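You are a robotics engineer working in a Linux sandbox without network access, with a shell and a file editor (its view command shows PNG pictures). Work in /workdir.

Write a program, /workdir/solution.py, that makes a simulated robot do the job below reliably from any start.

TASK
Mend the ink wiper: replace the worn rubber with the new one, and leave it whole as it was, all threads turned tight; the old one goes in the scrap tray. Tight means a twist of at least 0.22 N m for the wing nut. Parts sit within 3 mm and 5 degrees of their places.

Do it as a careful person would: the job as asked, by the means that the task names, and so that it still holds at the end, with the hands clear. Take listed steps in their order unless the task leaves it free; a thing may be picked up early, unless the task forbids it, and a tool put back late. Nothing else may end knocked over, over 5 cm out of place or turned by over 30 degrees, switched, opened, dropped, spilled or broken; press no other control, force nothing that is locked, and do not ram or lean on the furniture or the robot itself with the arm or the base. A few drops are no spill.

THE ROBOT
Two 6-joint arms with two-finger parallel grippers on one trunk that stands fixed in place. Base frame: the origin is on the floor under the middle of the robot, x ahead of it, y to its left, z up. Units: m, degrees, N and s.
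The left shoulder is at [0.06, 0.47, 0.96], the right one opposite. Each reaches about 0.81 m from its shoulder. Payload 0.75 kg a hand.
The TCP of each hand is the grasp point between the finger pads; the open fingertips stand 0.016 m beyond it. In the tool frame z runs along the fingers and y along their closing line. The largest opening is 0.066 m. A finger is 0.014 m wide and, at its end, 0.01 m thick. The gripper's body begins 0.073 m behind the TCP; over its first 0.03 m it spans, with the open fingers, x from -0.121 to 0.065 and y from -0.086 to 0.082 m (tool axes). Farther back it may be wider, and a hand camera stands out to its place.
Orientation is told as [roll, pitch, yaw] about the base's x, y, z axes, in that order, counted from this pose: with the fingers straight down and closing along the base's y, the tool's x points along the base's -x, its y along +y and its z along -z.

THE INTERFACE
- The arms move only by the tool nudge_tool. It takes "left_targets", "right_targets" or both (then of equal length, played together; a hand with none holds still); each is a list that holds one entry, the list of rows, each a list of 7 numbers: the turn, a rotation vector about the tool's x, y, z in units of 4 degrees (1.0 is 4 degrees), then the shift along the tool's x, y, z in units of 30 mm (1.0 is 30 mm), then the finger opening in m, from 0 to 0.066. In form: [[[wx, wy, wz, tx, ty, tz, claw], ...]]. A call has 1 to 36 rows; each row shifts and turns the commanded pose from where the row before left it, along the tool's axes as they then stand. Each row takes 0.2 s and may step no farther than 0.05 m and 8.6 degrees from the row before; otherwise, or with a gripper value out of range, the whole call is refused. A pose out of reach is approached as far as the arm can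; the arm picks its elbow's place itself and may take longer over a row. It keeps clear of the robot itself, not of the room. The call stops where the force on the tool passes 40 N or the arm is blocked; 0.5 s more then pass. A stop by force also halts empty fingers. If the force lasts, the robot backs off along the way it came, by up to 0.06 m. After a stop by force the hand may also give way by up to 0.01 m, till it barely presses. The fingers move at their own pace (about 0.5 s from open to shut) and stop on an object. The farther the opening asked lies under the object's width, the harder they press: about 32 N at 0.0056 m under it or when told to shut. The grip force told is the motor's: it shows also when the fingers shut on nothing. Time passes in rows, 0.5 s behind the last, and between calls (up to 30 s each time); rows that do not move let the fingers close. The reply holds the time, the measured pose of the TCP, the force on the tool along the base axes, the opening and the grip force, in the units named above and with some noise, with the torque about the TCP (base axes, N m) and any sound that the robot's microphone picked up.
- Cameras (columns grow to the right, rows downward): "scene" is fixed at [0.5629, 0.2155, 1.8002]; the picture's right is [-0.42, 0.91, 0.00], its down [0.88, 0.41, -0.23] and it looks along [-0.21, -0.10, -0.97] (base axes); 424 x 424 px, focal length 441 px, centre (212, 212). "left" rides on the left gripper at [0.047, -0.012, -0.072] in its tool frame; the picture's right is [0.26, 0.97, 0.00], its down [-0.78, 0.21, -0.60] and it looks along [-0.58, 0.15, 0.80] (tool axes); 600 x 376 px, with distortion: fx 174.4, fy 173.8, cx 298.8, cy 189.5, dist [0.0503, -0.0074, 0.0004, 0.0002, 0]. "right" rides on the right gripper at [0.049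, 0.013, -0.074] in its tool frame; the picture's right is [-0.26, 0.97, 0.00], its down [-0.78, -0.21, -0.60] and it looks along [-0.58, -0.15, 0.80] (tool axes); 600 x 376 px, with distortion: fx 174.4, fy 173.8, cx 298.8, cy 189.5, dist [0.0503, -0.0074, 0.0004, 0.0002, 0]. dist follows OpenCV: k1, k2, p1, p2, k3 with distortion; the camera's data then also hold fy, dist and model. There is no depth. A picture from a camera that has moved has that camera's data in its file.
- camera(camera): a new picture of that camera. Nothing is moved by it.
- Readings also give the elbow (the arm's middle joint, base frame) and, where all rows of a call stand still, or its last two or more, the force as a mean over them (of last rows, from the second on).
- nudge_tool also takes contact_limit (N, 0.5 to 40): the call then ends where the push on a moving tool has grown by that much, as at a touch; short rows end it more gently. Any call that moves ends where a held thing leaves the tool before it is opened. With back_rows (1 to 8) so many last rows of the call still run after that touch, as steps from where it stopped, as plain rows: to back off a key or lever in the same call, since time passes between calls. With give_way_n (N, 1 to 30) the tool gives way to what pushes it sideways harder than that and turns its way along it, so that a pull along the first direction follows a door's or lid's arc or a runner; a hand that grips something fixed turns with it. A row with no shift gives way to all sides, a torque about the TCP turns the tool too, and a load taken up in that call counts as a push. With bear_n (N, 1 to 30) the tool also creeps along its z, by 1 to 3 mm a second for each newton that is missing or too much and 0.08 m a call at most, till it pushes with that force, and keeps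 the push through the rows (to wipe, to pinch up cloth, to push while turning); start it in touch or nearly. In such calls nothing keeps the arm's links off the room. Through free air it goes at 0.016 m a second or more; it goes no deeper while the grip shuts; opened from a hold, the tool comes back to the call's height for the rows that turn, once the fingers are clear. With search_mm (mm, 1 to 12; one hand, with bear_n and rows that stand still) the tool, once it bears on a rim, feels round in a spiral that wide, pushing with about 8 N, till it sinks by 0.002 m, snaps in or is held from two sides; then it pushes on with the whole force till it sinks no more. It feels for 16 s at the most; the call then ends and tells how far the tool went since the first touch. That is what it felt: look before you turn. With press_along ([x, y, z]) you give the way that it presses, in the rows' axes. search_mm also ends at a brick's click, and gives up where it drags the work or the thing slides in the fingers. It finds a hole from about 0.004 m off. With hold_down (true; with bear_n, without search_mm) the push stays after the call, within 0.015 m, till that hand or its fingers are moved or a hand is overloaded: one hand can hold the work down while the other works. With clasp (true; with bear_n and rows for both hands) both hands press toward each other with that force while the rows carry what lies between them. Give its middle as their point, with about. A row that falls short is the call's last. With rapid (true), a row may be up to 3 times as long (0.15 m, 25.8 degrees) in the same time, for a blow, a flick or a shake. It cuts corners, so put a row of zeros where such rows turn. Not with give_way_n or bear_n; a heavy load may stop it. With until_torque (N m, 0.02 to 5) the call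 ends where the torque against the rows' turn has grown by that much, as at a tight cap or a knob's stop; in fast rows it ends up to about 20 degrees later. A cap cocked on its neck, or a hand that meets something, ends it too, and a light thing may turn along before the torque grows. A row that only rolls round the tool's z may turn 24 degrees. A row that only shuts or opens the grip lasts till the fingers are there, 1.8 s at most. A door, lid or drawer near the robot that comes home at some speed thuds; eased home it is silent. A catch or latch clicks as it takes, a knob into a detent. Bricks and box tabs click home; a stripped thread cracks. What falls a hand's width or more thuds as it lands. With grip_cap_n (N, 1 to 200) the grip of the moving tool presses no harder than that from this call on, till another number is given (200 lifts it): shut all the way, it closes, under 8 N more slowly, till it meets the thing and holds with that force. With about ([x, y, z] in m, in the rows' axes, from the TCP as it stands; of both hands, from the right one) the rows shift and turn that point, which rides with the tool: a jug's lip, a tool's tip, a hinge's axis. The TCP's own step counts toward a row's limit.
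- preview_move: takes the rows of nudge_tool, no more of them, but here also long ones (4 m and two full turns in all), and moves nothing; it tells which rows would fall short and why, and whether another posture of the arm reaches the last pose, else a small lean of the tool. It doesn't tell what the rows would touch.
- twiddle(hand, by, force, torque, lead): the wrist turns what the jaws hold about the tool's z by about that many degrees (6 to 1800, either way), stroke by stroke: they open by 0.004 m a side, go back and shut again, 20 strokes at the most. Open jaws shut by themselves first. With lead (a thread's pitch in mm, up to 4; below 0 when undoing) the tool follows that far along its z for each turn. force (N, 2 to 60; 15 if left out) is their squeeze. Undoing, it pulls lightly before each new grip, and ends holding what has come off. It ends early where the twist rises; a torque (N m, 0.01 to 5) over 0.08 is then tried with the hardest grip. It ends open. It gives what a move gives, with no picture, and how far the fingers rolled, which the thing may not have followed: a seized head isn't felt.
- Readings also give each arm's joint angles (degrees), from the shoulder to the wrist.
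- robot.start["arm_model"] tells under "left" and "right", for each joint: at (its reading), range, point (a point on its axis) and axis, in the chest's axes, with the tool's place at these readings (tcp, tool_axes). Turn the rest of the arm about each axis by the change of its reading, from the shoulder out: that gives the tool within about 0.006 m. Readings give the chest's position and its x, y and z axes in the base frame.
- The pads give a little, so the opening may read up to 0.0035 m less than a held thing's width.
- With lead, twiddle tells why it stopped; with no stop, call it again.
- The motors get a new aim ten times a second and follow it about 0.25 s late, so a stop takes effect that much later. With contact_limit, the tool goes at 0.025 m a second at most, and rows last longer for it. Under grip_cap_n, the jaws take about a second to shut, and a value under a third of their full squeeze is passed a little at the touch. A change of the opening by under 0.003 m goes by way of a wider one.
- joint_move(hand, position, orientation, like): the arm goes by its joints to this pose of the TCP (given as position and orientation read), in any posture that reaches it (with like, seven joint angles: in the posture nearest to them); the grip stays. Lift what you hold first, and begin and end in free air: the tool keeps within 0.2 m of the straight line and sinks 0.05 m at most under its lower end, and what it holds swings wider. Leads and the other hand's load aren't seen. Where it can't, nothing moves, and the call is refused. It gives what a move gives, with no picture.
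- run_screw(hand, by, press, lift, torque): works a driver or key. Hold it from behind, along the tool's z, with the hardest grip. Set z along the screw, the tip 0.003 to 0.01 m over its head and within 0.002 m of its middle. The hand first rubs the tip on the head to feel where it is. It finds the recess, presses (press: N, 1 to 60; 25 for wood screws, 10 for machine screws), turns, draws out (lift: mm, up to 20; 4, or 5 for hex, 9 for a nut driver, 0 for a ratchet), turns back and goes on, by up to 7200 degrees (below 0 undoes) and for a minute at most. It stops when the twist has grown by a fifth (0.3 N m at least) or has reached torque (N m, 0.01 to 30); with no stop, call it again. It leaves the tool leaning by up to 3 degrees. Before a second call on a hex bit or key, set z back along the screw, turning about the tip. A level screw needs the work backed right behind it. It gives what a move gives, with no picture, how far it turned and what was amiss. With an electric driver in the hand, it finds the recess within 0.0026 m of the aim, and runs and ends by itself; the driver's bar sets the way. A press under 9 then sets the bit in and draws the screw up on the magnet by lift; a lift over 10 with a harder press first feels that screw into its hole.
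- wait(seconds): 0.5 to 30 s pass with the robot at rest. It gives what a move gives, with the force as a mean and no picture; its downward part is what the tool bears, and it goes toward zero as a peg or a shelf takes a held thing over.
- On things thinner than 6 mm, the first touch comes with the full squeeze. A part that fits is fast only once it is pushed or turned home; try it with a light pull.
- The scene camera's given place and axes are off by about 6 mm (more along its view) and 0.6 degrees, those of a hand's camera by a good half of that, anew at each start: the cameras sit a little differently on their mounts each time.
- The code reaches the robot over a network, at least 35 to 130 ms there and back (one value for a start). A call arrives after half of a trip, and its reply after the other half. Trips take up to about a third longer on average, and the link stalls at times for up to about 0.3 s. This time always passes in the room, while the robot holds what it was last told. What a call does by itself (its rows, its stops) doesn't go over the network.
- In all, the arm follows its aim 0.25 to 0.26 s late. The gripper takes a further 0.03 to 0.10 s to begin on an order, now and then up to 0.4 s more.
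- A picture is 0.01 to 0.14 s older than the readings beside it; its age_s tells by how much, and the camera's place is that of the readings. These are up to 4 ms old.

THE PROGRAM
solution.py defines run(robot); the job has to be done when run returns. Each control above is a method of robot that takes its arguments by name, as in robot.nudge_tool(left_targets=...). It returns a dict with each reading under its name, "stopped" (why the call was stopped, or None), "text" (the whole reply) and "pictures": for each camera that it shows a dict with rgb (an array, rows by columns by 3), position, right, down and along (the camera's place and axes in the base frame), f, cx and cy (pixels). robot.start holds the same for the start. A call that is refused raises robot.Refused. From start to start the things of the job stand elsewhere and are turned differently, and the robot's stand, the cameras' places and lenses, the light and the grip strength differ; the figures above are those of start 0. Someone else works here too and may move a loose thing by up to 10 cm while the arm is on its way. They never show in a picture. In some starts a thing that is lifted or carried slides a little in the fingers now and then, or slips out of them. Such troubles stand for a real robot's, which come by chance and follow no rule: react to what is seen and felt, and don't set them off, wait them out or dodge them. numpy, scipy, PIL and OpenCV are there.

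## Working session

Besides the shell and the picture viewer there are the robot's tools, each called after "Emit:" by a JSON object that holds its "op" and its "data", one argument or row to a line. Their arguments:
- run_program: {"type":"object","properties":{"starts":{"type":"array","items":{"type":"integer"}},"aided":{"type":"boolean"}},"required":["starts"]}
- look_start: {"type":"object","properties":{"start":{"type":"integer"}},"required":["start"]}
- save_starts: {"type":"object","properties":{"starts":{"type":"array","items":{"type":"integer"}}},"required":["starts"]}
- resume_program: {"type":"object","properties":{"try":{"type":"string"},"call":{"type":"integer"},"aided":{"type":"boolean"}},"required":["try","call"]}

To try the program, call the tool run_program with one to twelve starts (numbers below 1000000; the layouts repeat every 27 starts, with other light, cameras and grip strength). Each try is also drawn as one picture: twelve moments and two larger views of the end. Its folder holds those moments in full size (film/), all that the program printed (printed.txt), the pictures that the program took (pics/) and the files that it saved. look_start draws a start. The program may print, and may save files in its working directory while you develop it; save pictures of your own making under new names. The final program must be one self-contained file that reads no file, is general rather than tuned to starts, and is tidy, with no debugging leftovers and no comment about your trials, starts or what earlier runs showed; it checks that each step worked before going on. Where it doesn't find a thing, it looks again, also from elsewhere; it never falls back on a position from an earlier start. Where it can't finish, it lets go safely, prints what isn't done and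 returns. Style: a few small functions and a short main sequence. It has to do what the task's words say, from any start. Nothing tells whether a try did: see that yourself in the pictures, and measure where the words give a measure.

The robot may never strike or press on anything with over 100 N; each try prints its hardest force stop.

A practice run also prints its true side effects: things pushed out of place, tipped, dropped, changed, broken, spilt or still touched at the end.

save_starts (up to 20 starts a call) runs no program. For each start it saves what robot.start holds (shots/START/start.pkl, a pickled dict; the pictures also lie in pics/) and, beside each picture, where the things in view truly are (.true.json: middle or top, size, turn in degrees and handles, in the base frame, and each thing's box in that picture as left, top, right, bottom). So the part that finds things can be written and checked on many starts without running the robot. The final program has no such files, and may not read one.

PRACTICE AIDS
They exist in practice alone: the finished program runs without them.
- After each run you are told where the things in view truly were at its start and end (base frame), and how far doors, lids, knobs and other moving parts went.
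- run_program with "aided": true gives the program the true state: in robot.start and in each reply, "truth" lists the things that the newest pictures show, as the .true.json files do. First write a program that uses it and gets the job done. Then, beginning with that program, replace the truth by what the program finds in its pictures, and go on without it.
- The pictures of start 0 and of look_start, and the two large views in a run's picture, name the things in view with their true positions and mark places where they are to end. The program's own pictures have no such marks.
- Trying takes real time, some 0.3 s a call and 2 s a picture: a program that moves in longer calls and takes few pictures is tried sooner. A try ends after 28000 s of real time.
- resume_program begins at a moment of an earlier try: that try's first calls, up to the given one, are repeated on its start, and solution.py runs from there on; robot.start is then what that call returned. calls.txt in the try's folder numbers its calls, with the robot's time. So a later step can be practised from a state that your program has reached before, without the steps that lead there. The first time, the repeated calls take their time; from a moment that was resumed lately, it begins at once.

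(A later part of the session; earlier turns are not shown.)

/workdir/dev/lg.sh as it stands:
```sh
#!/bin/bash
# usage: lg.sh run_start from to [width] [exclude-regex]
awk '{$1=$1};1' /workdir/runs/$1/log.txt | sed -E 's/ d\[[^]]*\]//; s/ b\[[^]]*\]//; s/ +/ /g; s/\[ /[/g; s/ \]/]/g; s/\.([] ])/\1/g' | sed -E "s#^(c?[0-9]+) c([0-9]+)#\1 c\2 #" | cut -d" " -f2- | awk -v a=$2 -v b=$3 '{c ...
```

Emit:
{"op": "run_program", "data": {
  "starts": [306,275,319,315,329,304,360,342,356,358],
  "aided": true
}}

```text
start 306: the program ran to its end; ended at 992 s after 880 calls; force stops 0; side effects: sq rubber on the floor; picture: runs/037_start306/film.png
truly, at the start (base frame, m): wiper handle middle [0.522, 0.055, 0.767], turned -130.0 degrees; new rubber middle [0.591, 0.28, 0.768], turned 166.0 degrees; clamp bar middle [0.503, 0.07, 0.772], turned -130.0 degrees; wing nut middle [0.539, 0.113, 0.785], turned -130.0 degrees; wing nut middle [0.468, 0.028, 0.785], turned -130.0 degrees; worn rubber middle [0.495, 0.077, 0.764], turned -130.0 degrees; tray top [0.578, -0.169, 0.754], turned -104.0 degrees; scrap tray middle [0.578, -0.169, 0.765], turned -104.0 degrees; rubber band middle [0.609, -0.331, 0.751], turned -90.0 degrees; spares board middle [0.551, 0.331, 0.759], turned -87.0 degrees
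truly, at the end (base frame, m): wiper handle middle [0.468, 0.019, 0.767], turned -89.0 degrees; new rubber middle [0.236, -0.15, 0.004], turned 57.0 degrees; clamp bar middle [0.632, 0.165, 0.754], turned -2.0 degrees; wing nut middle [0.469, 0.492, 0.759], turned -3.0 degrees; wing nut middle [0.59, 0.372, 0.767], turned 0.0 degrees; worn rubber middle [0.579, -0.174, 0.758], turned 165.0 degrees; tray top [0.578, -0.169, 0.754], turned -104.0 degrees; cardboard sheet middle [0.525, -0.49, 0.752], turned -90.0 degrees; masking tape wad middle [0.582, -0.465, 0.758], turned -115.0 degrees; spares board middle [0.552, 0.333, 0.759], turned -87.0 degrees
Beginning again: the left arm was stopped: stopped in row 12 (left hand): the held thing left the tool; the commanded pose is now the measured one
Beginning again: the left arm cannot reach [0.4 0.  0.8]
Beginning again: the left arm cannot reach [0.4 0.  0.8]
Beginning again: there is no way to move the new rubber
Beginning again: the left arm cannot reach [0.4 0.  0.8]
Beginning again: there is no way to move the new rubber
Beginning again: the left arm cannot reach [0.4 0.  0.8]
Beginning again: there is no way to move the new rubber
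Beginning again: the left arm cannot reach [0.4 0.  0.8]
Beginning again: there is no way to move the new rubber
Beginning again: there is no way to move the new rubber
Beginning again: there is no way to move the new rubber
Beginning again: there is no way to move the new rubber
Beginning again: there is no way to move the new rubber
Beginning again: there is no way to move the new rubber
Stopped: the work on the new rubber keeps failing. Not done: fit new rubber, fit clamp bar, fasten wing nut, fasten wing nut, throw_out worn rubber, put_back wiper
While withdrawing: there is no way to move the new rubber

start 275: the program ran to its end; ended at 1171 s after 1033 calls; force stops 0; side effects: none; picture: runs/037_start275/film.png
truly, at the start (base frame, m): wiper handle middle [0.568, 0.133, 0.767], turned -88.0 degrees; new rubber middle [0.444, 0.167, 0.754], turned 103.0 degrees; clamp bar middle [0.545, 0.132, 0.772], turned -88.0 degrees; wing nut middle [0.543, 0.187, 0.785], turned -88.0 degrees; wing nut middle [0.547, 0.078, 0.785], turned -88.0 degrees; worn rubber middle [0.533, 0.132, 0.764], turned -88.0 degrees; tray top [0.515, -0.12, 0.754], turned -95.0 degrees; scrap tray middle [0.515, -0.12, 0.765], turned -95.0 degrees; spares board middle [0.487, 0.402, 0.759], turned -93.0 degrees
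truly, at the end (base frame, m): wiper handle middle [0.532, 0.19, 0.767], turned -77.0 degrees; new rubber middle [0.444, 0.167, 0.754], turned 103.0 degrees; clamp bar middle [0.562, 0.015, 0.754], turned -14.0 degrees; wing nut middle [0.465, 0.387, 0.767], turned 133.0 degrees; wing nut middle [0.425, 0.03, 0.759], turned 4.0 degrees; worn rubber middle [0.498, 0.181, 0.764], turned -77.0 degrees; tray top [0.515, -0.12, 0.754], turned -95.0 degrees; cardboard sheet middle [0.475, -0.44, 0.752], turned -90.0 degrees; spares board middle [0.487, 0.402, 0.759], turned -93.0 degrees; masking tape wad middle [0.532, -0.415, 0.758], turned -115.0 degrees; bottle cap middle [0.654, -0.453, 0.89], turned -162.0 degrees; masking tape wad middle [0.594, -0.479, 0.759], turned -138.0 degrees; cardboard disc middle [0.583, -0.41, 0.751], turned -90.0 degrees
Beginning again: something holds the left hand back
Beginning again: something holds the left hand back
Beginning again: something holds the left hand back
Beginning again: something holds the left hand back
Beginning again: something holds the left hand back
Beginning again: something holds the left hand back
Beginning again: there is no way to move the worn rubber
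Beginning again: the fingers met something over the new rubber
Beginning again: there is no way to move the worn rubber
Beginning again: there is no way to move the worn rubber
Beginning again: there is no way to move the worn rubber
Beginning again: there is no way to move the worn rubber
Beginning again: there is no way to move the worn rubber
Beginning again: there is no way to move the worn rubber
Beginning again: there is no way to move the worn rubber
Beginning again: there is no way to move the worn rubber
Beginning again: there is no way to move the worn rubber
Beginning again: there is no way to move the worn rubber
Beginning again: there is no way to move the worn rubber
Beginning again: there is no way to move the worn rubber
Stopped: the work on the worn rubber keeps failing. Not done: remove worn rubber, fit new rubber, fit clamp bar, fasten wing nut, fasten wing nut, throw_out worn rubber, put_back wiper
While withdrawing: there is no way to move the worn rubber

start 319: the program ran to its end; ended at 1846 s after 1725 calls; force stops 0; side effects: none; picture: runs/037_start319/film.png
truly, at the start (base frame, m): wiper handle middle [0.464, 0.04, 0.767], turned -71.0 degrees; new rubber middle [0.511, 0.267, 0.765], turned 92.0 degrees; clamp bar middle [0.442, 0.033, 0.772], turned -71.0 degrees; wing nut middle [0.425, 0.085, 0.785], turned -71.0 degrees; wing nut middle [0.46, -0.019, 0.785], turned -71.0 degrees; worn rubber middle [0.431, 0.029, 0.764], turned -71.0 degrees; tray top [0.476, -0.223, 0.754], turned -115.0 degrees; spares board middle [0.441, 0.28, 0.759], turned -98.0 degrees; scrap tray middle [0.476, -0.223, 0.765], turned -115.0 degrees; foam offcut middle [0.685, 0.294, 0.752]; rubber band middle [0.508,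 -0.381, 0.751], turned -90.0 degrees; flowered cloth middle [0.693, 0.361, 0.753]; cloth scrap middle [0.576, 0.458, 0.751]; cord offcut middle [0.561, -0.382, 0.752]
truly, at the end (base frame, m): wiper handle middle [0.457, 0.037, 0.767], turned -72.0 degrees; new rubber middle [0.424, 0.025, 0.764], turned -72.0 degrees; clamp bar middle [0.435, 0.029, 0.772], turned -72.0 degrees; wing nut middle [0.418, 0.082, 0.785], turned -60.0 degrees; wing nut middle [0.452, -0.023, 0.785], turned -83.0 degrees; worn rubber middle [0.471, -0.227, 0.758], turned -26.0 degrees; tray top [0.476, -0.223, 0.754], turned -115.0 degrees; cardboard sheet middle [0.425, -0.54, 0.752], turned -90.0 degrees; masking tape wad middle [0.482, -0.515, 0.758], turned -115.0 degrees; bottle cap middle [0.604, -0.553, 0.89], turned -162.0 degrees; cardboard disc middle [0.533, -0.51, 0.751], turned -90.0 degrees; rubber band middle [0.508, -0.381, 0.751], turned -90.0 degrees; rubber band middle [0.536, -0.563, 0.752], turned -90.0 degrees; masking tape wad middle [0.544, -0.579, 0.759], turned -138.0 degrees; spares board middle [0.441, 0.28, 0.759], turned -98.0 degrees; ink bottle middle [0.604, -0.553, 0.822], turned -162.0 degrees
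The wiper is mended.

start 315: the program ran to its end; ended at 1536 s after 1311 calls; force stops 0; side effects: none; picture: runs/037_start315/film.png
truly, at the start (base frame, m): wiper handle middle [0.426, -0.118, 0.767], turned -103.0 degrees; new rubber middle [0.372, 0.15, 0.769], turned -117.0 degrees; clamp bar middle [0.403, -0.113, 0.772], turned -103.0 degrees; wing nut middle [0.415, -0.059, 0.785], turned -103.0 degrees; wing nut middle [0.391, -0.166, 0.785], turned -103.0 degrees; worn rubber middle [0.392, -0.11, 0.764], turned -103.0 degrees; tray top [0.399, -0.327, 0.754], turned -73.0 degrees; spares board middle [0.404, 0.185, 0.759], turned -96.0 degrees; scrap tray middle [0.399, -0.327, 0.765], turned -73.0 degrees; foam offcut middle [0.635, 0.194, 0.752]; rubber band middle [0.458, -0.481, 0.751], turned -90.0 degrees; flowered cloth middle [0.643, 0.261, 0.753]; cord offcut middle [0.511, -0.482, 0.752]; cloth scrap middle [0.526, 0.358, 0.751]; jar lid middle [0.564, -0.526, 0.813], turned -90.0 degrees
truly, at the end (base frame, m): wiper handle middle [0.43, -0.12, 0.767], turned -106.0 degrees; new rubber middle [0.396, -0.111, 0.764], turned -106.0 degrees; clamp bar middle [0.407, -0.113, 0.772], turned -106.0 degrees; wing nut middle [0.422, -0.061, 0.785], turned 76.0 degrees; wing nut middle [0.392, -0.167, 0.785], turned 71.0 degrees; worn rubber middle [0.396, -0.328, 0.758], turned -163.0 degrees; tray top [0.399, -0.327, 0.754], turned -73.0 degrees; cardboard sheet middle [0.375, -0.64, 0.752], turned -90.0 degrees; masking tape wad middle [0.432, -0.615, 0.758], turned -115.0 degrees; rubber band middle [0.458, -0.481, 0.751], turned -90.0 degrees; bottle cap middle [0.554, -0.653, 0.89], turned -162.0 degrees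; rubber band middle [0.48, -0.555, 0.754], turned -90.0 degrees; rubber band middle [0.482, -0.551, 0.752], turned -90.0 degrees; rubber band middle [0.489, -0.55, 0.755], turned -90.0 degrees; rubber band middle [0.488, -0.549, 0.751], turned -90.0 degrees; scrap tray middle [0.399, -0.327, 0.765], turned -73.0 degrees
The wiper is mended.

start 329: the program ran to its end; ended at 1692 s after 1455 calls; force stops 0; side effects: none; picture: runs/037_start329/film.png
truly, at the start (base frame, m): wiper handle middle [0.568, 0.133, 0.767], turned -88.0 degrees; new rubber middle [0.444, 0.167, 0.754], turned 103.0 degrees; clamp bar middle [0.545, 0.132, 0.772], turned -88.0 degrees; wing nut middle [0.543, 0.187, 0.785], turned -88.0 degrees; wing nut middle [0.547, 0.078, 0.785], turned -88.0 degrees; worn rubber middle [0.533, 0.132, 0.764], turned -88.0 degrees; tray top [0.515, -0.12, 0.754], turned -95.0 degrees; scrap tray middle [0.515, -0.12, 0.765], turned -95.0 degrees; spares board middle [0.487, 0.402, 0.759], turned -93.0 degrees; rubber band middle [0.559, -0.281, 0.751], turned -90.0 degrees; cord offcut middle [0.611, -0.282, 0.752]; rubber band middle [0.58, -0.355, 0.754], turned -90.0 degrees; rubber band middle [0.582, -0.351, 0.752], turned -90.0 degrees; rubber band middle [0.588, -0.349, 0.751], turned -90.0 degrees; rubber band middle [0.589, -0.35, 0.755], turned -90.0 degrees; jar lid middle [0.664, -0.326, 0.813], turned -90.0 degrees
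truly, at the end (base frame, m): wiper handle middle [0.564, 0.124, 0.767], turned -93.0 degrees; new rubber middle [0.529, 0.125, 0.764], turned -93.0 degrees; clamp bar middle [0.54, 0.125, 0.772], turned -93.0 degrees; wing nut middle [0.544, 0.18, 0.785], turned -136.0 degrees; wing nut middle [0.538, 0.07, 0.785], turned -157.0 degrees; worn rubber middle [0.518, -0.118, 0.758], turned 175.0 degrees; tray top [0.515, -0.12, 0.754], turned -95.0 degrees; cardboard sheet middle [0.475, -0.44, 0.752], turned -90.0 degrees; spares board middle [0.487, 0.402, 0.759], turned -93.0 degrees; masking tape wad middle [0.532, -0.415, 0.758], turned -115.0 degrees; masking tape wad middle [0.594, -0.479, 0.759], turned -138.0 degrees; cardboard disc middle [0.583, -0.41, 0.751], turned -90.0 degrees; rubber band middle [0.58, -0.355, 0.754], turned -90.0 degrees; rubber band middle [0.582, -0.351, 0.752], turned -90.0 degrees; ink bottle middle [0.654, -0.453, 0.822], turned -162.0 degrees
Beginning again: the clamp bar is not where it was
The wiper is mended.

start 304: the program ran to its end; ended at 1569 s after 1415 calls; force stops 0; side effects: none; picture: runs/037_start304/film.png
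truly, at the start (base frame, m): wiper handle middle [0.503, 0.075, 0.767], turned -103.0 degrees; new rubber middle [0.51, 0.34, 0.77], turned 22.0 degrees; clamp bar middle [0.48, 0.08, 0.772], turned -103.0 degrees; wing nut middle [0.492, 0.134, 0.785], turned -103.0 degrees; wing nut middle [0.467, 0.027, 0.785], turned -103.0 degrees; worn rubber middle [0.468, 0.083, 0.764], turned -103.0 degrees; tray top [0.59, -0.094, 0.754], turned -89.0 degrees; scrap tray middle [0.59, -0.094, 0.765], turned -89.0 degrees; spares board middle [0.549, 0.382, 0.759], turned -107.0 degrees; rubber band middle [0.609, -0.281, 0.751], turned -90.0 degrees
truly, at the end (base frame, m): wiper handle middle [0.506, 0.079, 0.767], turned -106.0 degrees; new rubber middle [0.473, 0.089, 0.764], turned -106.0 degrees; clamp bar middle [0.484, 0.086, 0.772], turned -106.0 degrees; wing nut middle [0.499, 0.138, 0.785], turned 53.0 degrees; wing nut middle [0.468, 0.033, 0.785], turned 140.0 degrees; worn rubber middle [0.592, -0.094, 0.758], turned -173.0 degrees; tray top [0.59, -0.094, 0.754], turned -89.0 degrees; cardboard sheet middle [0.525, -0.44, 0.752], turned -90.0 degrees; spares board middle [0.549, 0.382, 0.759], turned -107.0 degrees; masking tape wad middle [0.582, -0.415, 0.758], turned -115.0 degrees
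The wiper is mended.

start 360: the program ran to its end; ended at 1698 s after 1428 calls; force stops 0; side effects: none; picture: runs/037_start360/film.png
truly, at the start (base frame, m): wiper handle middle [0.522, 0.055, 0.767], turned -130.0 degrees; new rubber middle [0.591, 0.28, 0.768], turned 166.0 degrees; clamp bar middle [0.503, 0.07, 0.772], turned -130.0 degrees; wing nut middle [0.539, 0.112, 0.785], turned -130.0 degrees; wing nut middle [0.468, 0.028, 0.785], turned -130.0 degrees; worn rubber middle [0.495, 0.077, 0.764], turned -130.0 degrees; tray top [0.578, -0.169, 0.754], turned -104.0 degrees; spares board middle [0.551, 0.331, 0.759], turned -87.0 degrees; scrap tray middle [0.578, -0.169, 0.765], turned -104.0 degrees; cloth scrap middle [0.676, 0.508, 0.751]
truly, at the end (base frame, m): wiper handle middle [0.525, 0.063, 0.767], turned -112.0 degrees; new rubber middle [0.493, 0.077, 0.764], turned -113.0 degrees; clamp bar middle [0.504, 0.072, 0.772], turned -113.0 degrees; wing nut middle [0.525, 0.123, 0.785], turned -41.0 degrees; wing nut middle [0.483, 0.021, 0.785], turned -132.0 degrees; worn rubber middle [0.576, -0.173, 0.758], turned 165.0 degrees; tray top [0.578, -0.169, 0.754], turned -104.0 degrees; cardboard sheet middle [0.525, -0.49, 0.752], turned -90.0 degrees; masking tape wad middle [0.582, -0.465, 0.758], turned -115.0 degrees; spares board middle [0.551, 0.33, 0.759], turned -87.0 degrees
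Beginning again: the left arm was stopped: stopped in row 11 (left hand): the held thing left the tool; the commanded pose is now the measured one
The wiper is mended.

start 342: the program ran to its end; ended at 1527 s after 1261 calls; force stops 0; side effects: none; picture: runs/037_start342/film.png
truly, at the start (base frame, m): wiper handle middle [0.426, -0.118, 0.767], turned -103.0 degrees; new rubber middle [0.372, 0.15, 0.769], turned -117.0 degrees; clamp bar middle [0.403, -0.113, 0.772], turned -103.0 degrees; wing nut middle [0.415, -0.059, 0.785], turned -103.0 degrees; wing nut middle [0.391, -0.166, 0.785], turned -103.0 degrees; worn rubber middle [0.392, -0.11, 0.764], turned -103.0 degrees; tray top [0.399, -0.327, 0.754], turned -73.0 degrees; scrap tray middle [0.399, -0.327, 0.765], turned -73.0 degrees; rubber band middle [0.458, -0.481, 0.751], turned -90.0 degrees; cord offcut middle [0.511, -0.482, 0.752]; jar lid middle [0.564, -0.526, 0.813], turned -90.0 degrees; spares board middle [0.404, 0.185, 0.759], turned -96.0 degrees; pigment jar middle [0.564, -0.526, 0.784], turned -90.0 degrees; rubber band middle [0.489, -0.55, 0.755], turned -90.0 degrees; rubber band middle [0.488, -0.549, 0.751], turned -90.0 degrees; rubber band middle [0.482, -0.551, 0.752], turned -90.0 degrees
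truly, at the end (base frame, m): wiper handle middle [0.428, -0.118, 0.767], turned -105.0 degrees; new rubber middle [0.394, -0.109, 0.764], turned -105.0 degrees; clamp bar middle [0.406, -0.112, 0.772], turned -105.0 degrees; wing nut middle [0.42, -0.059, 0.785], turned 80.0 degrees; wing nut middle [0.392, -0.165, 0.785], turned 76.0 degrees; worn rubber middle [0.398, -0.329, 0.758], turned -163.0 degrees; tray top [0.399, -0.327, 0.754], turned -73.0 degrees; cardboard sheet middle [0.375, -0.64, 0.752], turned -90.0 degrees; masking tape wad middle [0.432, -0.615, 0.758], turned -115.0 degrees; rubber band middle [0.458, -0.481, 0.751], turned -90.0 degrees; scrap tray middle [0.399, -0.327, 0.765], turned -73.0 degrees; rubber band middle [0.48, -0.555, 0.754], turned -90.0 degrees; rubber band middle [0.482, -0.551, 0.752], turned -90.0 degrees; rubber band middle [0.489, -0.55, 0.755], turned -90.0 degrees; rubber band middle [0.488, -0.549, 0.751], turned -90.0 degrees; bottle cap middle [0.554, -0.653, 0.89], turned -162.0 degrees
The wiper is mended.

start 356: the program ran to its end; ended at 1719 s after 1542 calls; force stops 0; side effects: none; picture: runs/037_start356/film.png
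truly, at the start (base frame, m): wiper handle middle [0.568, 0.133, 0.767], turned -88.0 degrees; new rubber middle [0.444, 0.167, 0.754], turned 103.0 degrees; clamp bar middle [0.545, 0.132, 0.772], turned -88.0 degrees; wing nut middle [0.543, 0.187, 0.785], turned -88.0 degrees; wing nut middle [0.547, 0.078, 0.785], turned -88.0 degrees; worn rubber middle [0.533, 0.132, 0.764], turned -88.0 degrees; tray top [0.515, -0.12, 0.754], turned -95.0 degrees; scrap tray middle [0.515, -0.12, 0.765], turned -95.0 degrees; spares board middle [0.487, 0.402, 0.759], turned -93.0 degrees; rubber band middle [0.559, -0.281, 0.751], turned -90.0 degrees; cord offcut middle [0.611, -0.282, 0.752]; rubber band middle [0.58, -0.355, 0.754], turned -90.0 degrees; rubber band middle [0.582, -0.351, 0.752], turned -90.0 degrees; rubber band middle [0.589, -0.35, 0.755], turned -90.0 degrees; rubber band middle [0.588, -0.349, 0.751], turned -90.0 degrees; jar lid middle [0.664, -0.326, 0.813], turned -90.0 degrees
truly, at the end (base frame, m): wiper handle middle [0.566, 0.125, 0.767], turned -89.0 degrees; new rubber middle [0.53, 0.124, 0.764], turned -89.0 degrees; clamp bar middle [0.542, 0.125, 0.772], turned -89.0 degrees; wing nut middle [0.541, 0.18, 0.785], turned -139.0 degrees; wing nut middle [0.543, 0.07, 0.785], turned -153.0 degrees; worn rubber middle [0.518, -0.118, 0.758], turned 175.0 degrees; tray top [0.515, -0.12, 0.754], turned -95.0 degrees; cardboard sheet middle [0.475, -0.44, 0.752], turned -90.0 degrees; spares board middle [0.479, 0.408, 0.759], turned -95.0 degrees; masking tape wad middle [0.532, -0.415, 0.758], turned -115.0 degrees; bottle cap middle [0.654, -0.453, 0.89], turned -162.0 degrees; masking tape wad middle [0.594, -0.479, 0.759],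 turned -138.0 degrees; cardboard disc middle [0.583, -0.41, 0.751], turned -90.0 degrees; rubber band middle [0.58, -0.355, 0.754], turned -90.0 degrees; rubber band middle [0.582, -0.351, 0.752], turned -90.0 degrees
The wiper is mended.

start 358: the program ran to its end; ended at 1873 s after 1569 calls; force stops 0; side effects: none; picture: runs/037_start358/film.png
truly, at the start (base frame, m): wiper handle middle [0.503, 0.075, 0.767], turned -103.0 degrees; new rubber middle [0.51, 0.34, 0.77], turned 22.0 degrees; clamp bar middle [0.48, 0.08, 0.772], turned -103.0 degrees; wing nut middle [0.492, 0.134, 0.785], turned -103.0 degrees; wing nut middle [0.467, 0.027, 0.785], turned -103.0 degrees; worn rubber middle [0.468, 0.083, 0.764], turned -103.0 degrees; tray top [0.59, -0.094, 0.754], turned -89.0 degrees; scrap tray middle [0.59, -0.094, 0.765], turned -89.0 degrees; rubber band middle [0.609, -0.281, 0.751], turned -90.0 degrees
truly, at the end (base frame, m): wiper handle middle [0.498, 0.077, 0.767], turned -100.0 degrees; new rubber middle [0.464, 0.082, 0.764], turned -100.0 degrees; clamp bar middle [0.475, 0.081, 0.772], turned -100.0 degrees; wing nut middle [0.485, 0.135, 0.785], turned 85.0 degrees; wing nut middle [0.465, 0.027, 0.785], turned -22.0 degrees; worn rubber middle [0.589, -0.096, 0.758], turned -173.0 degrees; tray top [0.59, -0.094, 0.754], turned -89.0 degrees; cardboard sheet middle [0.525, -0.44, 0.752], turned -90.0 degrees; spares board middle [0.549, 0.382, 0.759], turned -107.0 degrees
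Beginning again: a wing nut is out of reach
The wiper is mended.
```

```bash
cd /workdir/dev; grep -n "=====\|TROUBLE\|SOUND" /workdir/runs/037_start306/log.txt | cut -c1-130 | head -24; c=$(grep -m1 "STOP" /workdir/runs/037_start306/log.txt | awk '{print substr($2,2)}'); ./lg.sh 037_start306 $((c-75)) $((c+45)) 170 'survey|free_hands' | head -60
```

```text
1:   0 c0    ===== true_up wiper
12:  42 c26   ===== put_by wing nut0
94: 308 c250  ===== put_by wing nut1
179: 604 c517  ===== put_by clamp bar
200: 676 c581  ===== remove worn rubber
239: 808 c704  ===== fit new rubber
259: 859 c748   TROUBLE the left arm cannot reach [0.4 0.  0.8]
269: 872 c763   TROUBLE the left arm cannot reach [0.4 0.  0.8]
281: 888 c780   TROUBLE the left arm cannot reach [0.4 0.  0.8]
293: 904 c797   TROUBLE the left arm cannot reach [0.4 0.  0.8]
305: 920 c814   TROUBLE the left arm cannot reach [0.4 0.  0.8]
326: 973 c866  SOUND heard: thud
c0  ===== true_up wiper
c5  update wiper [498 64 750 -129]
c5  update scrap tray [574 -176 750 -14] scrap[578 -169 765]y-104.0t0
c5  update new rubber [583.7 265.9 762 165] new[591 280 768]y166.0t15
c12  mount [0.8 0.8 4.7 0.2 0.3 -0.3] 0.95
c13  locate wiper [-11.4 -6 -1.1 -2.3 -1.4 -1.7] s0.97 n351 k2
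c22  mount [-0.1 -0.9 -1.3 0.2 -0.1 0.3] 0.95
c23  locate wiper [-11.8 -8.1 1.7 1.3 1 3.9] s0.87 n389 k2
c26  true_up -> [-7.8 -12.4 0.3 -0.3 -2.7 1.7] [-4.4 -9.7 0.2 0 1.6 -3.9] board [539.7 328 -87] spares[551 331 759]y-87.0t0 edge 0.431
c26  ===== put_by wing nut0
c27  wiper_leg left g3.8 [84.4 -8.9 0 0 0 40]
c27  examine wiper
c29  locate wiper [0.3 0.8 0.6 0 -0.1 -0.2] s0.96 n349 k2
c29  wiper_leg left g3.8 [84.4 -8.6 0 0 0 40]
c29  take left wiper g3.8
c31  locate wiper [0.4 1.1 0.7 0.7 0.1 -0.2] s0.98 n234 k2
c33  locate wiper [-0.2 0.1 -0.1 0.1 -0.1 0.1] s0.96 n212 k2
c45  creep 62.6>37.9 of 37.3 [0.7 0.1 -0.1] tilt0.3
c49  closed w25.4 [-10 -1.7 38.1]
c55  creep 38.1>49.1 of 48.1 [0.2 0.1 0.1] tilt0.4
c56  regard [0.3 -0.1 -0.2 0.3 -0 -0.2] s0.93 n91 k4 rel [0 -0 10.9 0 0.1 -0.2] true
c57  STOP stopped in row 12 (left hand): the held thing left the tool; the commanded pose is now the measured one
c61  creep 62.4>92.5 of 86.4 [-1.4 2 -0.1] tilt0.7
c68  examine wing nut0
c70  locate wiper [-35.4 19.9 -0.6 -0.6 0.8 -17.8] s0.93 n349 k2
c70  unscrew wing nut0
c70  approach wing nut0 1
c70  examine wing nut0
c72  locate wiper [1 -0.3 -0.1 -0.1 -0.3 -0] s0.95 n348 k2
c74  locate wiper [1 1 0.9 0.6 -0.5 0.2] s0.97 n289 k2
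c74  size_up -> [26 -1.1] fit z 26.2 s0.73 true [-55.4 0.4 35 0]t0 [54.6 0.3 35 0]t0
c74  poise left wing nut0 1 0
c76  locate wiper [0 0.2 -0.3 -0.2 0.3 0.2] s0.81 n208 k2
c76  size_up -> [26 -1.1] fit z 25.8 s0.78 true [-55.4 0.4 35 0]t0 [54.6 0.3 35 0]t0
c87  creep 73.4>47.4 of 48.0 [0.3 -0.5 -0.1] tilt0.5
c91  wind -> False roll 18 z 26.5 w32.5 T-0.03 F[1.0, -1.0, 13.2]
c95  locate wiper [-0.3 0 -0.1 -0 0 0.1] s0.81 n188 k2
c95  size_up -> [26.5 178.3] fit z 26.0 s0.76 true [-55.4 0.4 36 179]t0 [54.6 0.3 35 0]t0
c97  creep 46.8>48.0 of 48.5 [0.2 0.5 0] tilt0.4
c101  wind -> False roll 17 z 27.0 w32.7 T-0.03 F[3.3, -2.8, 11.3]
```

```bash
cd /workdir/dev; ./lg.sh 037_start306 581 900 170 'survey|free_hands|creep' | head -90
```

```text
c581  locate clamp bar [-1.1 -7.4 -6 -1.9 0.5 -1.4] s1.00 n262 k1 [624.8 157.6 744 -1.4] clamp[632 165 754]y-2.0t0
c581  relate -> False [-62.2 174.8 -6 -1.9 -1.3 95.3] true [-63 176.2 4 95]t0
c581  ===== remove worn rubber
c584  wiper_leg left g1.1 [99.3 11.7 0 0 0 8]
c584  examine wiper
c586  locate wiper [-4.7 -3.1 -3.6 -1.2 0.7 0.2] s0.92 n387 k2
c586  wiper_leg left g1.1 [109.3 12.6 0 0 0 8]
c586  take left wiper g1.1
c588  locate wiper [6.9 3.2 1.7 0.6 -0.6 -0.2] s0.74 n184 k2
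c590  locate wiper [-0.2 0.2 0.4 0.1 0 0.1] s0.78 n146 k2
c603  closed w29.5 [-15 45.7 28.6]
c609  regard [2.2 0.3 0.4 0.2 0.2 0.4] s0.71 n93 k4 rel [2.3 -0 10 0.4 0.4 -0] true
c610  lay left
c622  release lead 0.69 T 0.14 F [-4.6, 2.0, 4.0] w 0.0297
c634  examine scrap tray
c639  locate scrap tray [-0.7 -1.9 0.1 -0.3 0.2 0.7] s0.71 n283 k2 [572.9 -177.7 750.1 -13.3] scrap[578 -169 765]y-104.0t0
c639  examine worn rubber
c641  locate wiper [-2.5 -3.9 1.3 -0.6 -0.4 -0.4] s0.95 n359 k2
c641  leg right g0.8 [570.2 -188.9 758 166.7] True
c641  take right worn rubber g0.8
c643  locate wiper [1.9 1 0.1 1.2 0.1 0] s0.92 n275 k2
c645  locate wiper [-0.3 -0.7 -0.2 0.1 0.1 0.1] s0.94 n276 k2
c665  closed w49.3 [11.8 -11.9 16.9]
c677  regard [-0.6 -0.9 -0.4 0.2 0.1 -0.1] s0.98 n122 k4 rel [0.2 -0.9 38.5 0 -0.6 0.1] true [0.4 -0.8 43 0]t1
c677  leg right g0.8 [570.2 -188.9 758 166.7] True
c677  lay right
c693  release lead -0.09 T -0.09 F [1.3, 1.9, 1.4] w 0.0493
c702  examine worn rubber
c704  locate worn rubber [-0.6 5.1 -6.2 -0.9 -0.3 -1] s0.97 n220 k1 [569.6 -193.9 751.8 165.7] worn[579 -174 758]y165.0t0
c704  locate scrap tray [-1.8 -0.2 -1.7 -0.4 0.8 0.1] s0.76 n299 k2 [571 -177.5 748.3 -13.2] scrap[578 -169 765]y-104.0t0
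c704  relate -> False [207.6 126 3.4 -0.5 1.6 -105.5] true [206 128.2 8 -106]t0
c704  ===== fit new rubber
c707  examine new rubber
c709  locate new rubber [2.1 7.1 3.5 14.7 -0.6 1.2] s0.96 n257 k5 [579.8 259.6 765.5 164.9] new[591 280 768]y166.0t15
c709  relate -> False [-245.6 146.2 15.5 9.7 -14 -104.4] true [-247.7 148.3 18 -105]t15
c709  leg left g1.0 [439 10.9 760 -88.8] True
c709  take left new rubber g1.0
c711  locate new rubber [-1.6 0.9 0.9 -0.9 0.3 -0.4] s0.95 n210 k5 [581.2 258.6 766.6 164.8] new[591 280 768]y166.0t15
c713  locate new rubber [-0.1 -0.3 0.5 1 -0.1 0.2] s0.95 n188 k5 [581.4 258.9 767 164.8] new[591 280 768]y166.0t15
c736  closed w49.5 [-9 -9.9 13.7]
c742  regard [-1 -0.6 -0.4 -0.1 -0.3 -0.5] s0.96 n127 k4 rel [-244.8 149.1 29.5 9 -14.4 -104.9] true [-248.8 148.1 32 -106]t16
c742  leg left g0.3 [439 10.9 760 -88.8] True
c742  seat left
c746  locate wiper [-4.3 0 -1.3 -0.3 0.5 0] s0.87 n113 k2
c746  regard [1.4 0.1 0.9 1.2 0.3 -0.1] s1.00 n170 k4 rel [5.4 -45.3 57.2 1.4 -0.1 -0.2] true [4.6 -45.8 60 0]t2
c748  locate wiper [0.5 -0.2 0.5 -0.3 0.4 0] s0.84 n100 k2
c748  regard [0.1 0 0.1 0.2 -0 0] s1.00 n170 k4 rel [-0.7 -45.9 55.1 0.5 -0.3 -0.3] true [-1.4 -46.7 59 0]t1
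c748  TROUBLE the left arm cannot reach [0.4 0 0.8]
c759  leg left g0.3 [439.5 13.7 760 -88.7] True
c759  seat left
c761  locate wiper [0.4 0.3 0.5 -0.2 0.3 0.2] s0.89 n102 k2
c761  regard [-0.1 -0 -0.1 -0.1 0.1 -0] s1.00 n169 k4 rel [-1.2 -46.6 55.1 0.1 -0.4 -0.2] true [-1.4 -46.7 59 0]t0
c763  locate wiper [-0.4 -0.3 0.3 -0.3 0.2 -0.1] s0.83 n101 k2
c763  regard [0.1 0 0.1 0.1 -0 0] s1.00 n170 k4 rel [0.1 -45.3 55.6 0.3 -0.3 0.1] true [0.6 -45.8 60 0]t0
c763  TROUBLE the left arm cannot reach [0.4 0 0.8]
c773  tight spots
c776  leg left g0.3 [440 13.1 760 -88.6] True
c776  seat left
c778  locate wiper [0.3 0 -0.2 -0.2 0.2 0.1] s0.93 n111 k2
c778  regard [-0.3 -0 -0.2 -0.3 0 0] s1.00 n170 k4 rel [-0.3 -45.2 57.4 0.3 -0.7 -0.2] true [0.6 -44.8 63 0]t0
c780  locate wiper [0.1 -0.4 0.3 -0.1 0.1 0.1] s0.95 n110 k2
c780  regard [0.1 0 0.1 0.2 -0 0] s1.00 n128 k4 rel [-0.1 -44.5 55 0.4 -0.5 -0.3] true [0.6 -44.8 60 0]t0
c780  TROUBLE the left arm cannot reach [0.4 0 0.8]
c790  tight spots
c793  leg left g0.3 [439.9 12.4 760 -88.4] True
c793  seat left
c795  locate wiper [0.2 0 -0 -0.1 0.1 0.1] s0.95 n118 k2
c795  regard [-0 -0 -0 -0.1 0 0] s1.00 n128 k4 rel [2.2 -43.2 59.8 0.6 -0.8 -0.4] true [3.6 -42.8 65 0]t0
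c797  locate wiper [-0 0.3 0.3 -0.1 0.1 -0] s0.96 n116 k2
c797  regard [0 0 0.1 0.1 -0 0] s1.00 n128 k4 rel [1.3 -43.3 57 0.7 -0.5 0.2] true [2.4 -42.8 62 1]t0
c797  TROUBLE the left arm cannot reach [0.4 0 0.8]
c807  tight spots
c810  leg left g0.3 [440.5 12.1 760 -88.4] True
c810  seat left
c812  locate wiper [-0.2 -0.3 -0.1 -0.1 0 -0.1] s0.95 n118 k2
c812  regard [-0 -0 -0 -0 0 0] s0.99 n127 k4 rel [1.3 -44.1 58.3 0.5 -0.7 0.1] true [2.6 -43.8 64 0]t0
c814  locate wiper [0.3 0.1 0.1 0 0.1 0.1] s0.94 n112 k2
c814  regard [0.1 0 0.1 0 0 -0] s1.00 n128 k4 rel [1.5 -43.3 56.4 0.2 -0.3 -0.1] true [2.6 -42.8 62 0]t1
c814  TROUBLE the left arm cannot reach [0.4 0 0.8]
c823  tight spots
c826  tight spots
c828  tight spots
c831  tight spots
c833  tight spots
c836  tight spots
c838  tight spots
c864  release lead -0.26 T -0.01 F [4.6, -5.6, 10.5] w 0.0495
c866  SOUND heard: thud
c880  END real 1215
```

View /workdir/runs/037_start306/film.png

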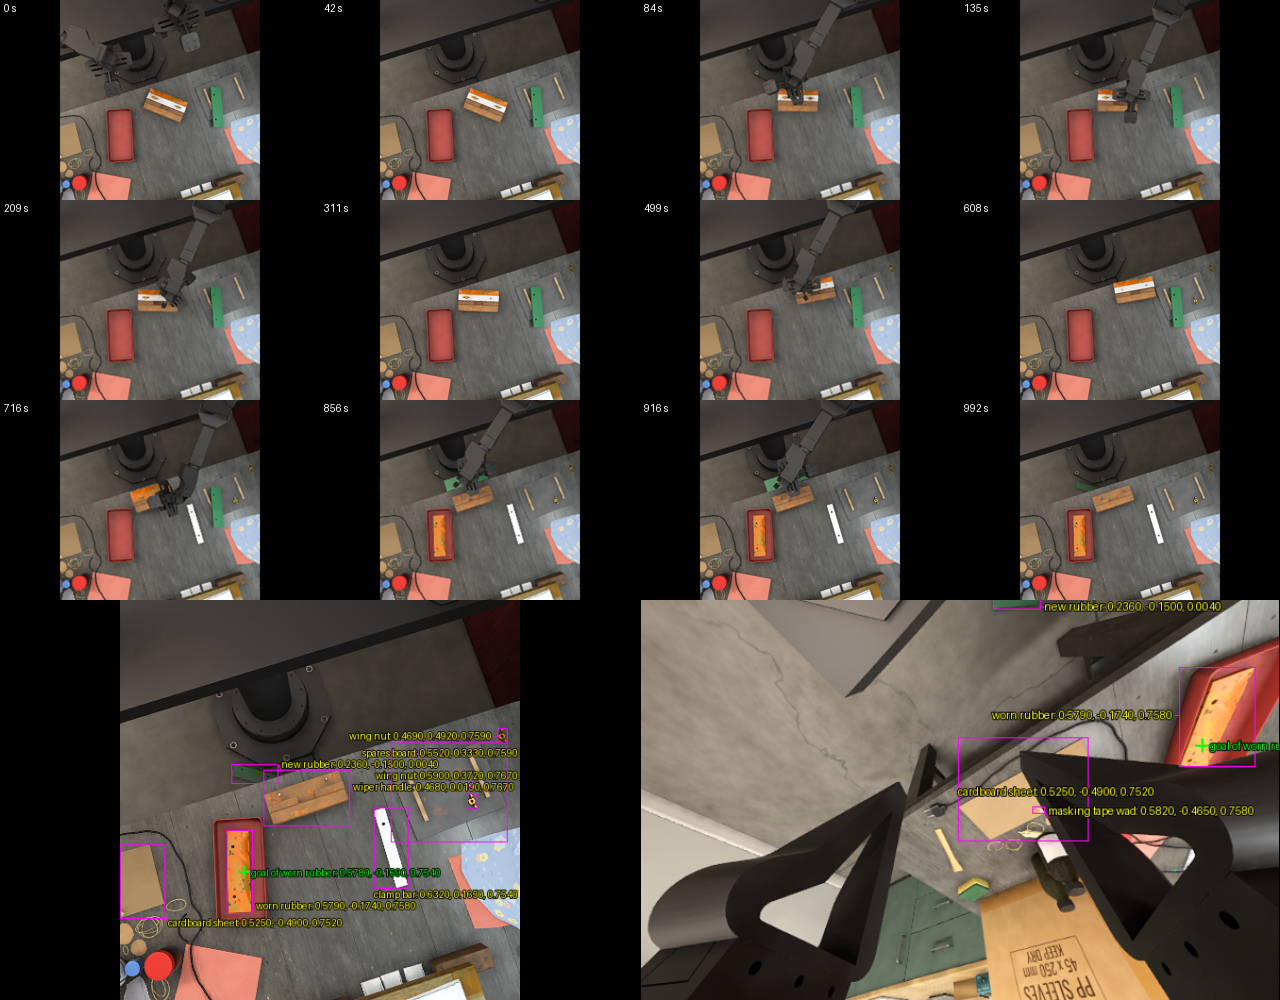

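```bash
cd /workdir/dev; grep -n "=====\|TROUBLE\|SOUND" /workdir/runs/037_start275/log.txt | cut -c1-130 | head -16; ./lg.sh 037_start275 27 1000 150 'survey|free_hands|locate|size_up|wind|creep|poise|approach|examine|tight' | head -90
```

```text
1:   0 c0    ===== true_up wiper
12:  40 c26   ===== put_by wing nut0
78: 282 c222  ===== put_by wing nut1
93: 338 c278   TROUBLE something holds the left hand back
97: 367 c311   TROUBLE something holds the left hand back
101: 400 c349   TROUBLE something holds the left hand back
105: 435 c389   TROUBLE something holds the left hand back
109: 470 c427   TROUBLE something holds the left hand back
113: 505 c467   TROUBLE something holds the left hand back
204: 843 c776  ===== put_by clamp bar
225: 918 c843  ===== remove worn rubber
260:1006 c892   TROUBLE the fingers met something over the new rubber
c29  unscrew wing nut0
c184  comes_off -> False [-54.8 0.1 40.6 0.1 0 -52.6] true [-54.3 -0.4 41 -52]t0 [54.9 0.8 35 0]t0
c202  comes_off -> True [-55.2 0.3 48.8 0.1 0.5 127.2] true [-54.8 0.5 58 127]t1 [55.5 -0.2 35 0]t0
c203  regard [0 0 0 0 0 0] s0.42 n426 k1 rel [-55.2 0.3 48.8 0.1 0.5 127.2] true [-54.8 0.5 58 127]t1 [55.5 -0.2 35 0]t0
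c203  leg left g0.0 [476.9 390 758 135] False
c203  lay left
c212  release lead 0.09 T -0.06 F [-2.9, 0.7, 16.3] w 0.0327
c222  relate -> False [-258.6 -54 8 -0 -0 -140.3] true [-255.2 -56.6 17 -141]t0 [55.5 -0.2 35 0]t0
c222  ===== put_by wing nut1
c225  wiper_leg left g1.1 [-50.6 -6.4 0 0 0 8]
c227  wiper_leg left g1.1 [-50.6 -6.3 0 0 0 8]
c227  take left wiper g1.1
c252  closed w29.7 [-15.6 45.9 29.9]
c258  regard [0.6 0.3 -0.1 0.3 0 0.2] s0.77 n113 k4 rel [0.1 1.8 11.7 0.8 0.3 -0] true
c259  lay left
c278  TROUBLE something holds the left hand back
c290  lay left
c311  TROUBLE something holds the left hand back
c324  lay left
c349  TROUBLE something holds the left hand back
c362  lay left
c389  TROUBLE something holds the left hand back
c402  lay left
c427  TROUBLE something holds the left hand back
c441  lay left
c467  TROUBLE something holds the left hand back
c480  lay left
c495  release lead 0.54 T 0.16 F [-8.2, 3.8, 4.8] w 0.0294
c511  wiper_leg left g0.5 [-45.5 20.8 0 0 0 -16]
c513  wiper_leg left g0.5 [-55.7 22.4 0 0 0 -8]
c513  take left wiper g0.5
c538  closed w29.2 [4.1 46.7 29.8]
c545  regard [-0.9 0.8 -2.2 0.5 -0.9 0.2] s0.62 n124 k4 rel [-0.3 1.4 14 0.2 -0.5 0] true
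c545  lay left
c555  release lead 0.13 T -0.03 F [1.0, 0.8, 6.8] w 0.0292
c566  unscrew wing nut1
c736  comes_off -> False [54.5 -0.3 39.3 -0.2 0 -15.6] true [-204.2 6.2 17 -150]t0 [55 -0.2 41 -17]t0
c754  comes_off -> True [54.3 -1.1 51.1 0.6 0.8 162] true [-202.5 13.4 17 -151]t0 [53.9 0 61 161]t4
c755  regard [0.7 3.6 0 -0 -0 -4] s0.47 n460 k1 rel [52.5 -4.3 51.2 0.5 0.8 157.9] true [-202.5 13.4 17 -151]t0 [53.9 0 61 161]t4
c755  leg left g0.0 [431.9 30 750 0] False
c755  lay left
c765  release lead 0.39 T 0.02 F [-5.1, 6.9, 9.8] w 0.0326
c776  relate -> False [134.6 -116.7 0 0 0 80.6] true [-202.5 13.4 17 -151]t0 [134.2 -111.7 9 80]t0
c776  ===== put_by clamp bar
c781  leg left g1.1 [551.9 0 750 -30] False
c781  take left clamp bar g1.1
c804  closed w25.1 [-13.6 0.8 16.8]
c814  regard [-0.9 0.2 -0.7 0.6 0.1 -0.3] s0.94 n105 k4 rel [-0.3 1.6 40.6 1.2 0.4 -0.1] true [0.5 1 45 0]t1
c814  leg left g1.1 [566.9 15 750 -15] False
c814  lay left
c829  release lead -0.11 T 0.0 F [-7.2, 8.2, 9.4] w 0.0251
c843  relate -> False [191.8 -6.5 -1 -2.3 2.2 58.3] true [181.7 16.6 4 62]t0
c843  ===== remove worn rubber
c863  leg left g1.1 [443.4 150 750 -90] False
c863  leg left g1.1 [443.4 150 750 -90] False
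c865  relate -> False [5.9 -72.4 0.6 -0.2 -0.6 179.2] true [5.4 -72.6 4 179]t0
c865  take left new rubber g3.7
c892  TROUBLE the fingers met something over the new rubber
c920  leg left g0.8 [651.8 155.8 750 -60] False
c920  leg left g0.8 [651.8 155.8 750 -60] False
c920  take left worn rubber g0.8
c946  closed w49.1 [-13.1 -9.5 16.8]
c958  regard [1.1 2.4 -0.4 0.7 0.3 0.4] s0.96 n118 k4 rel [0.3 2.1 38.7 1.1 0.8 0.2] true [-1.4 0.6 43 0]t2
```

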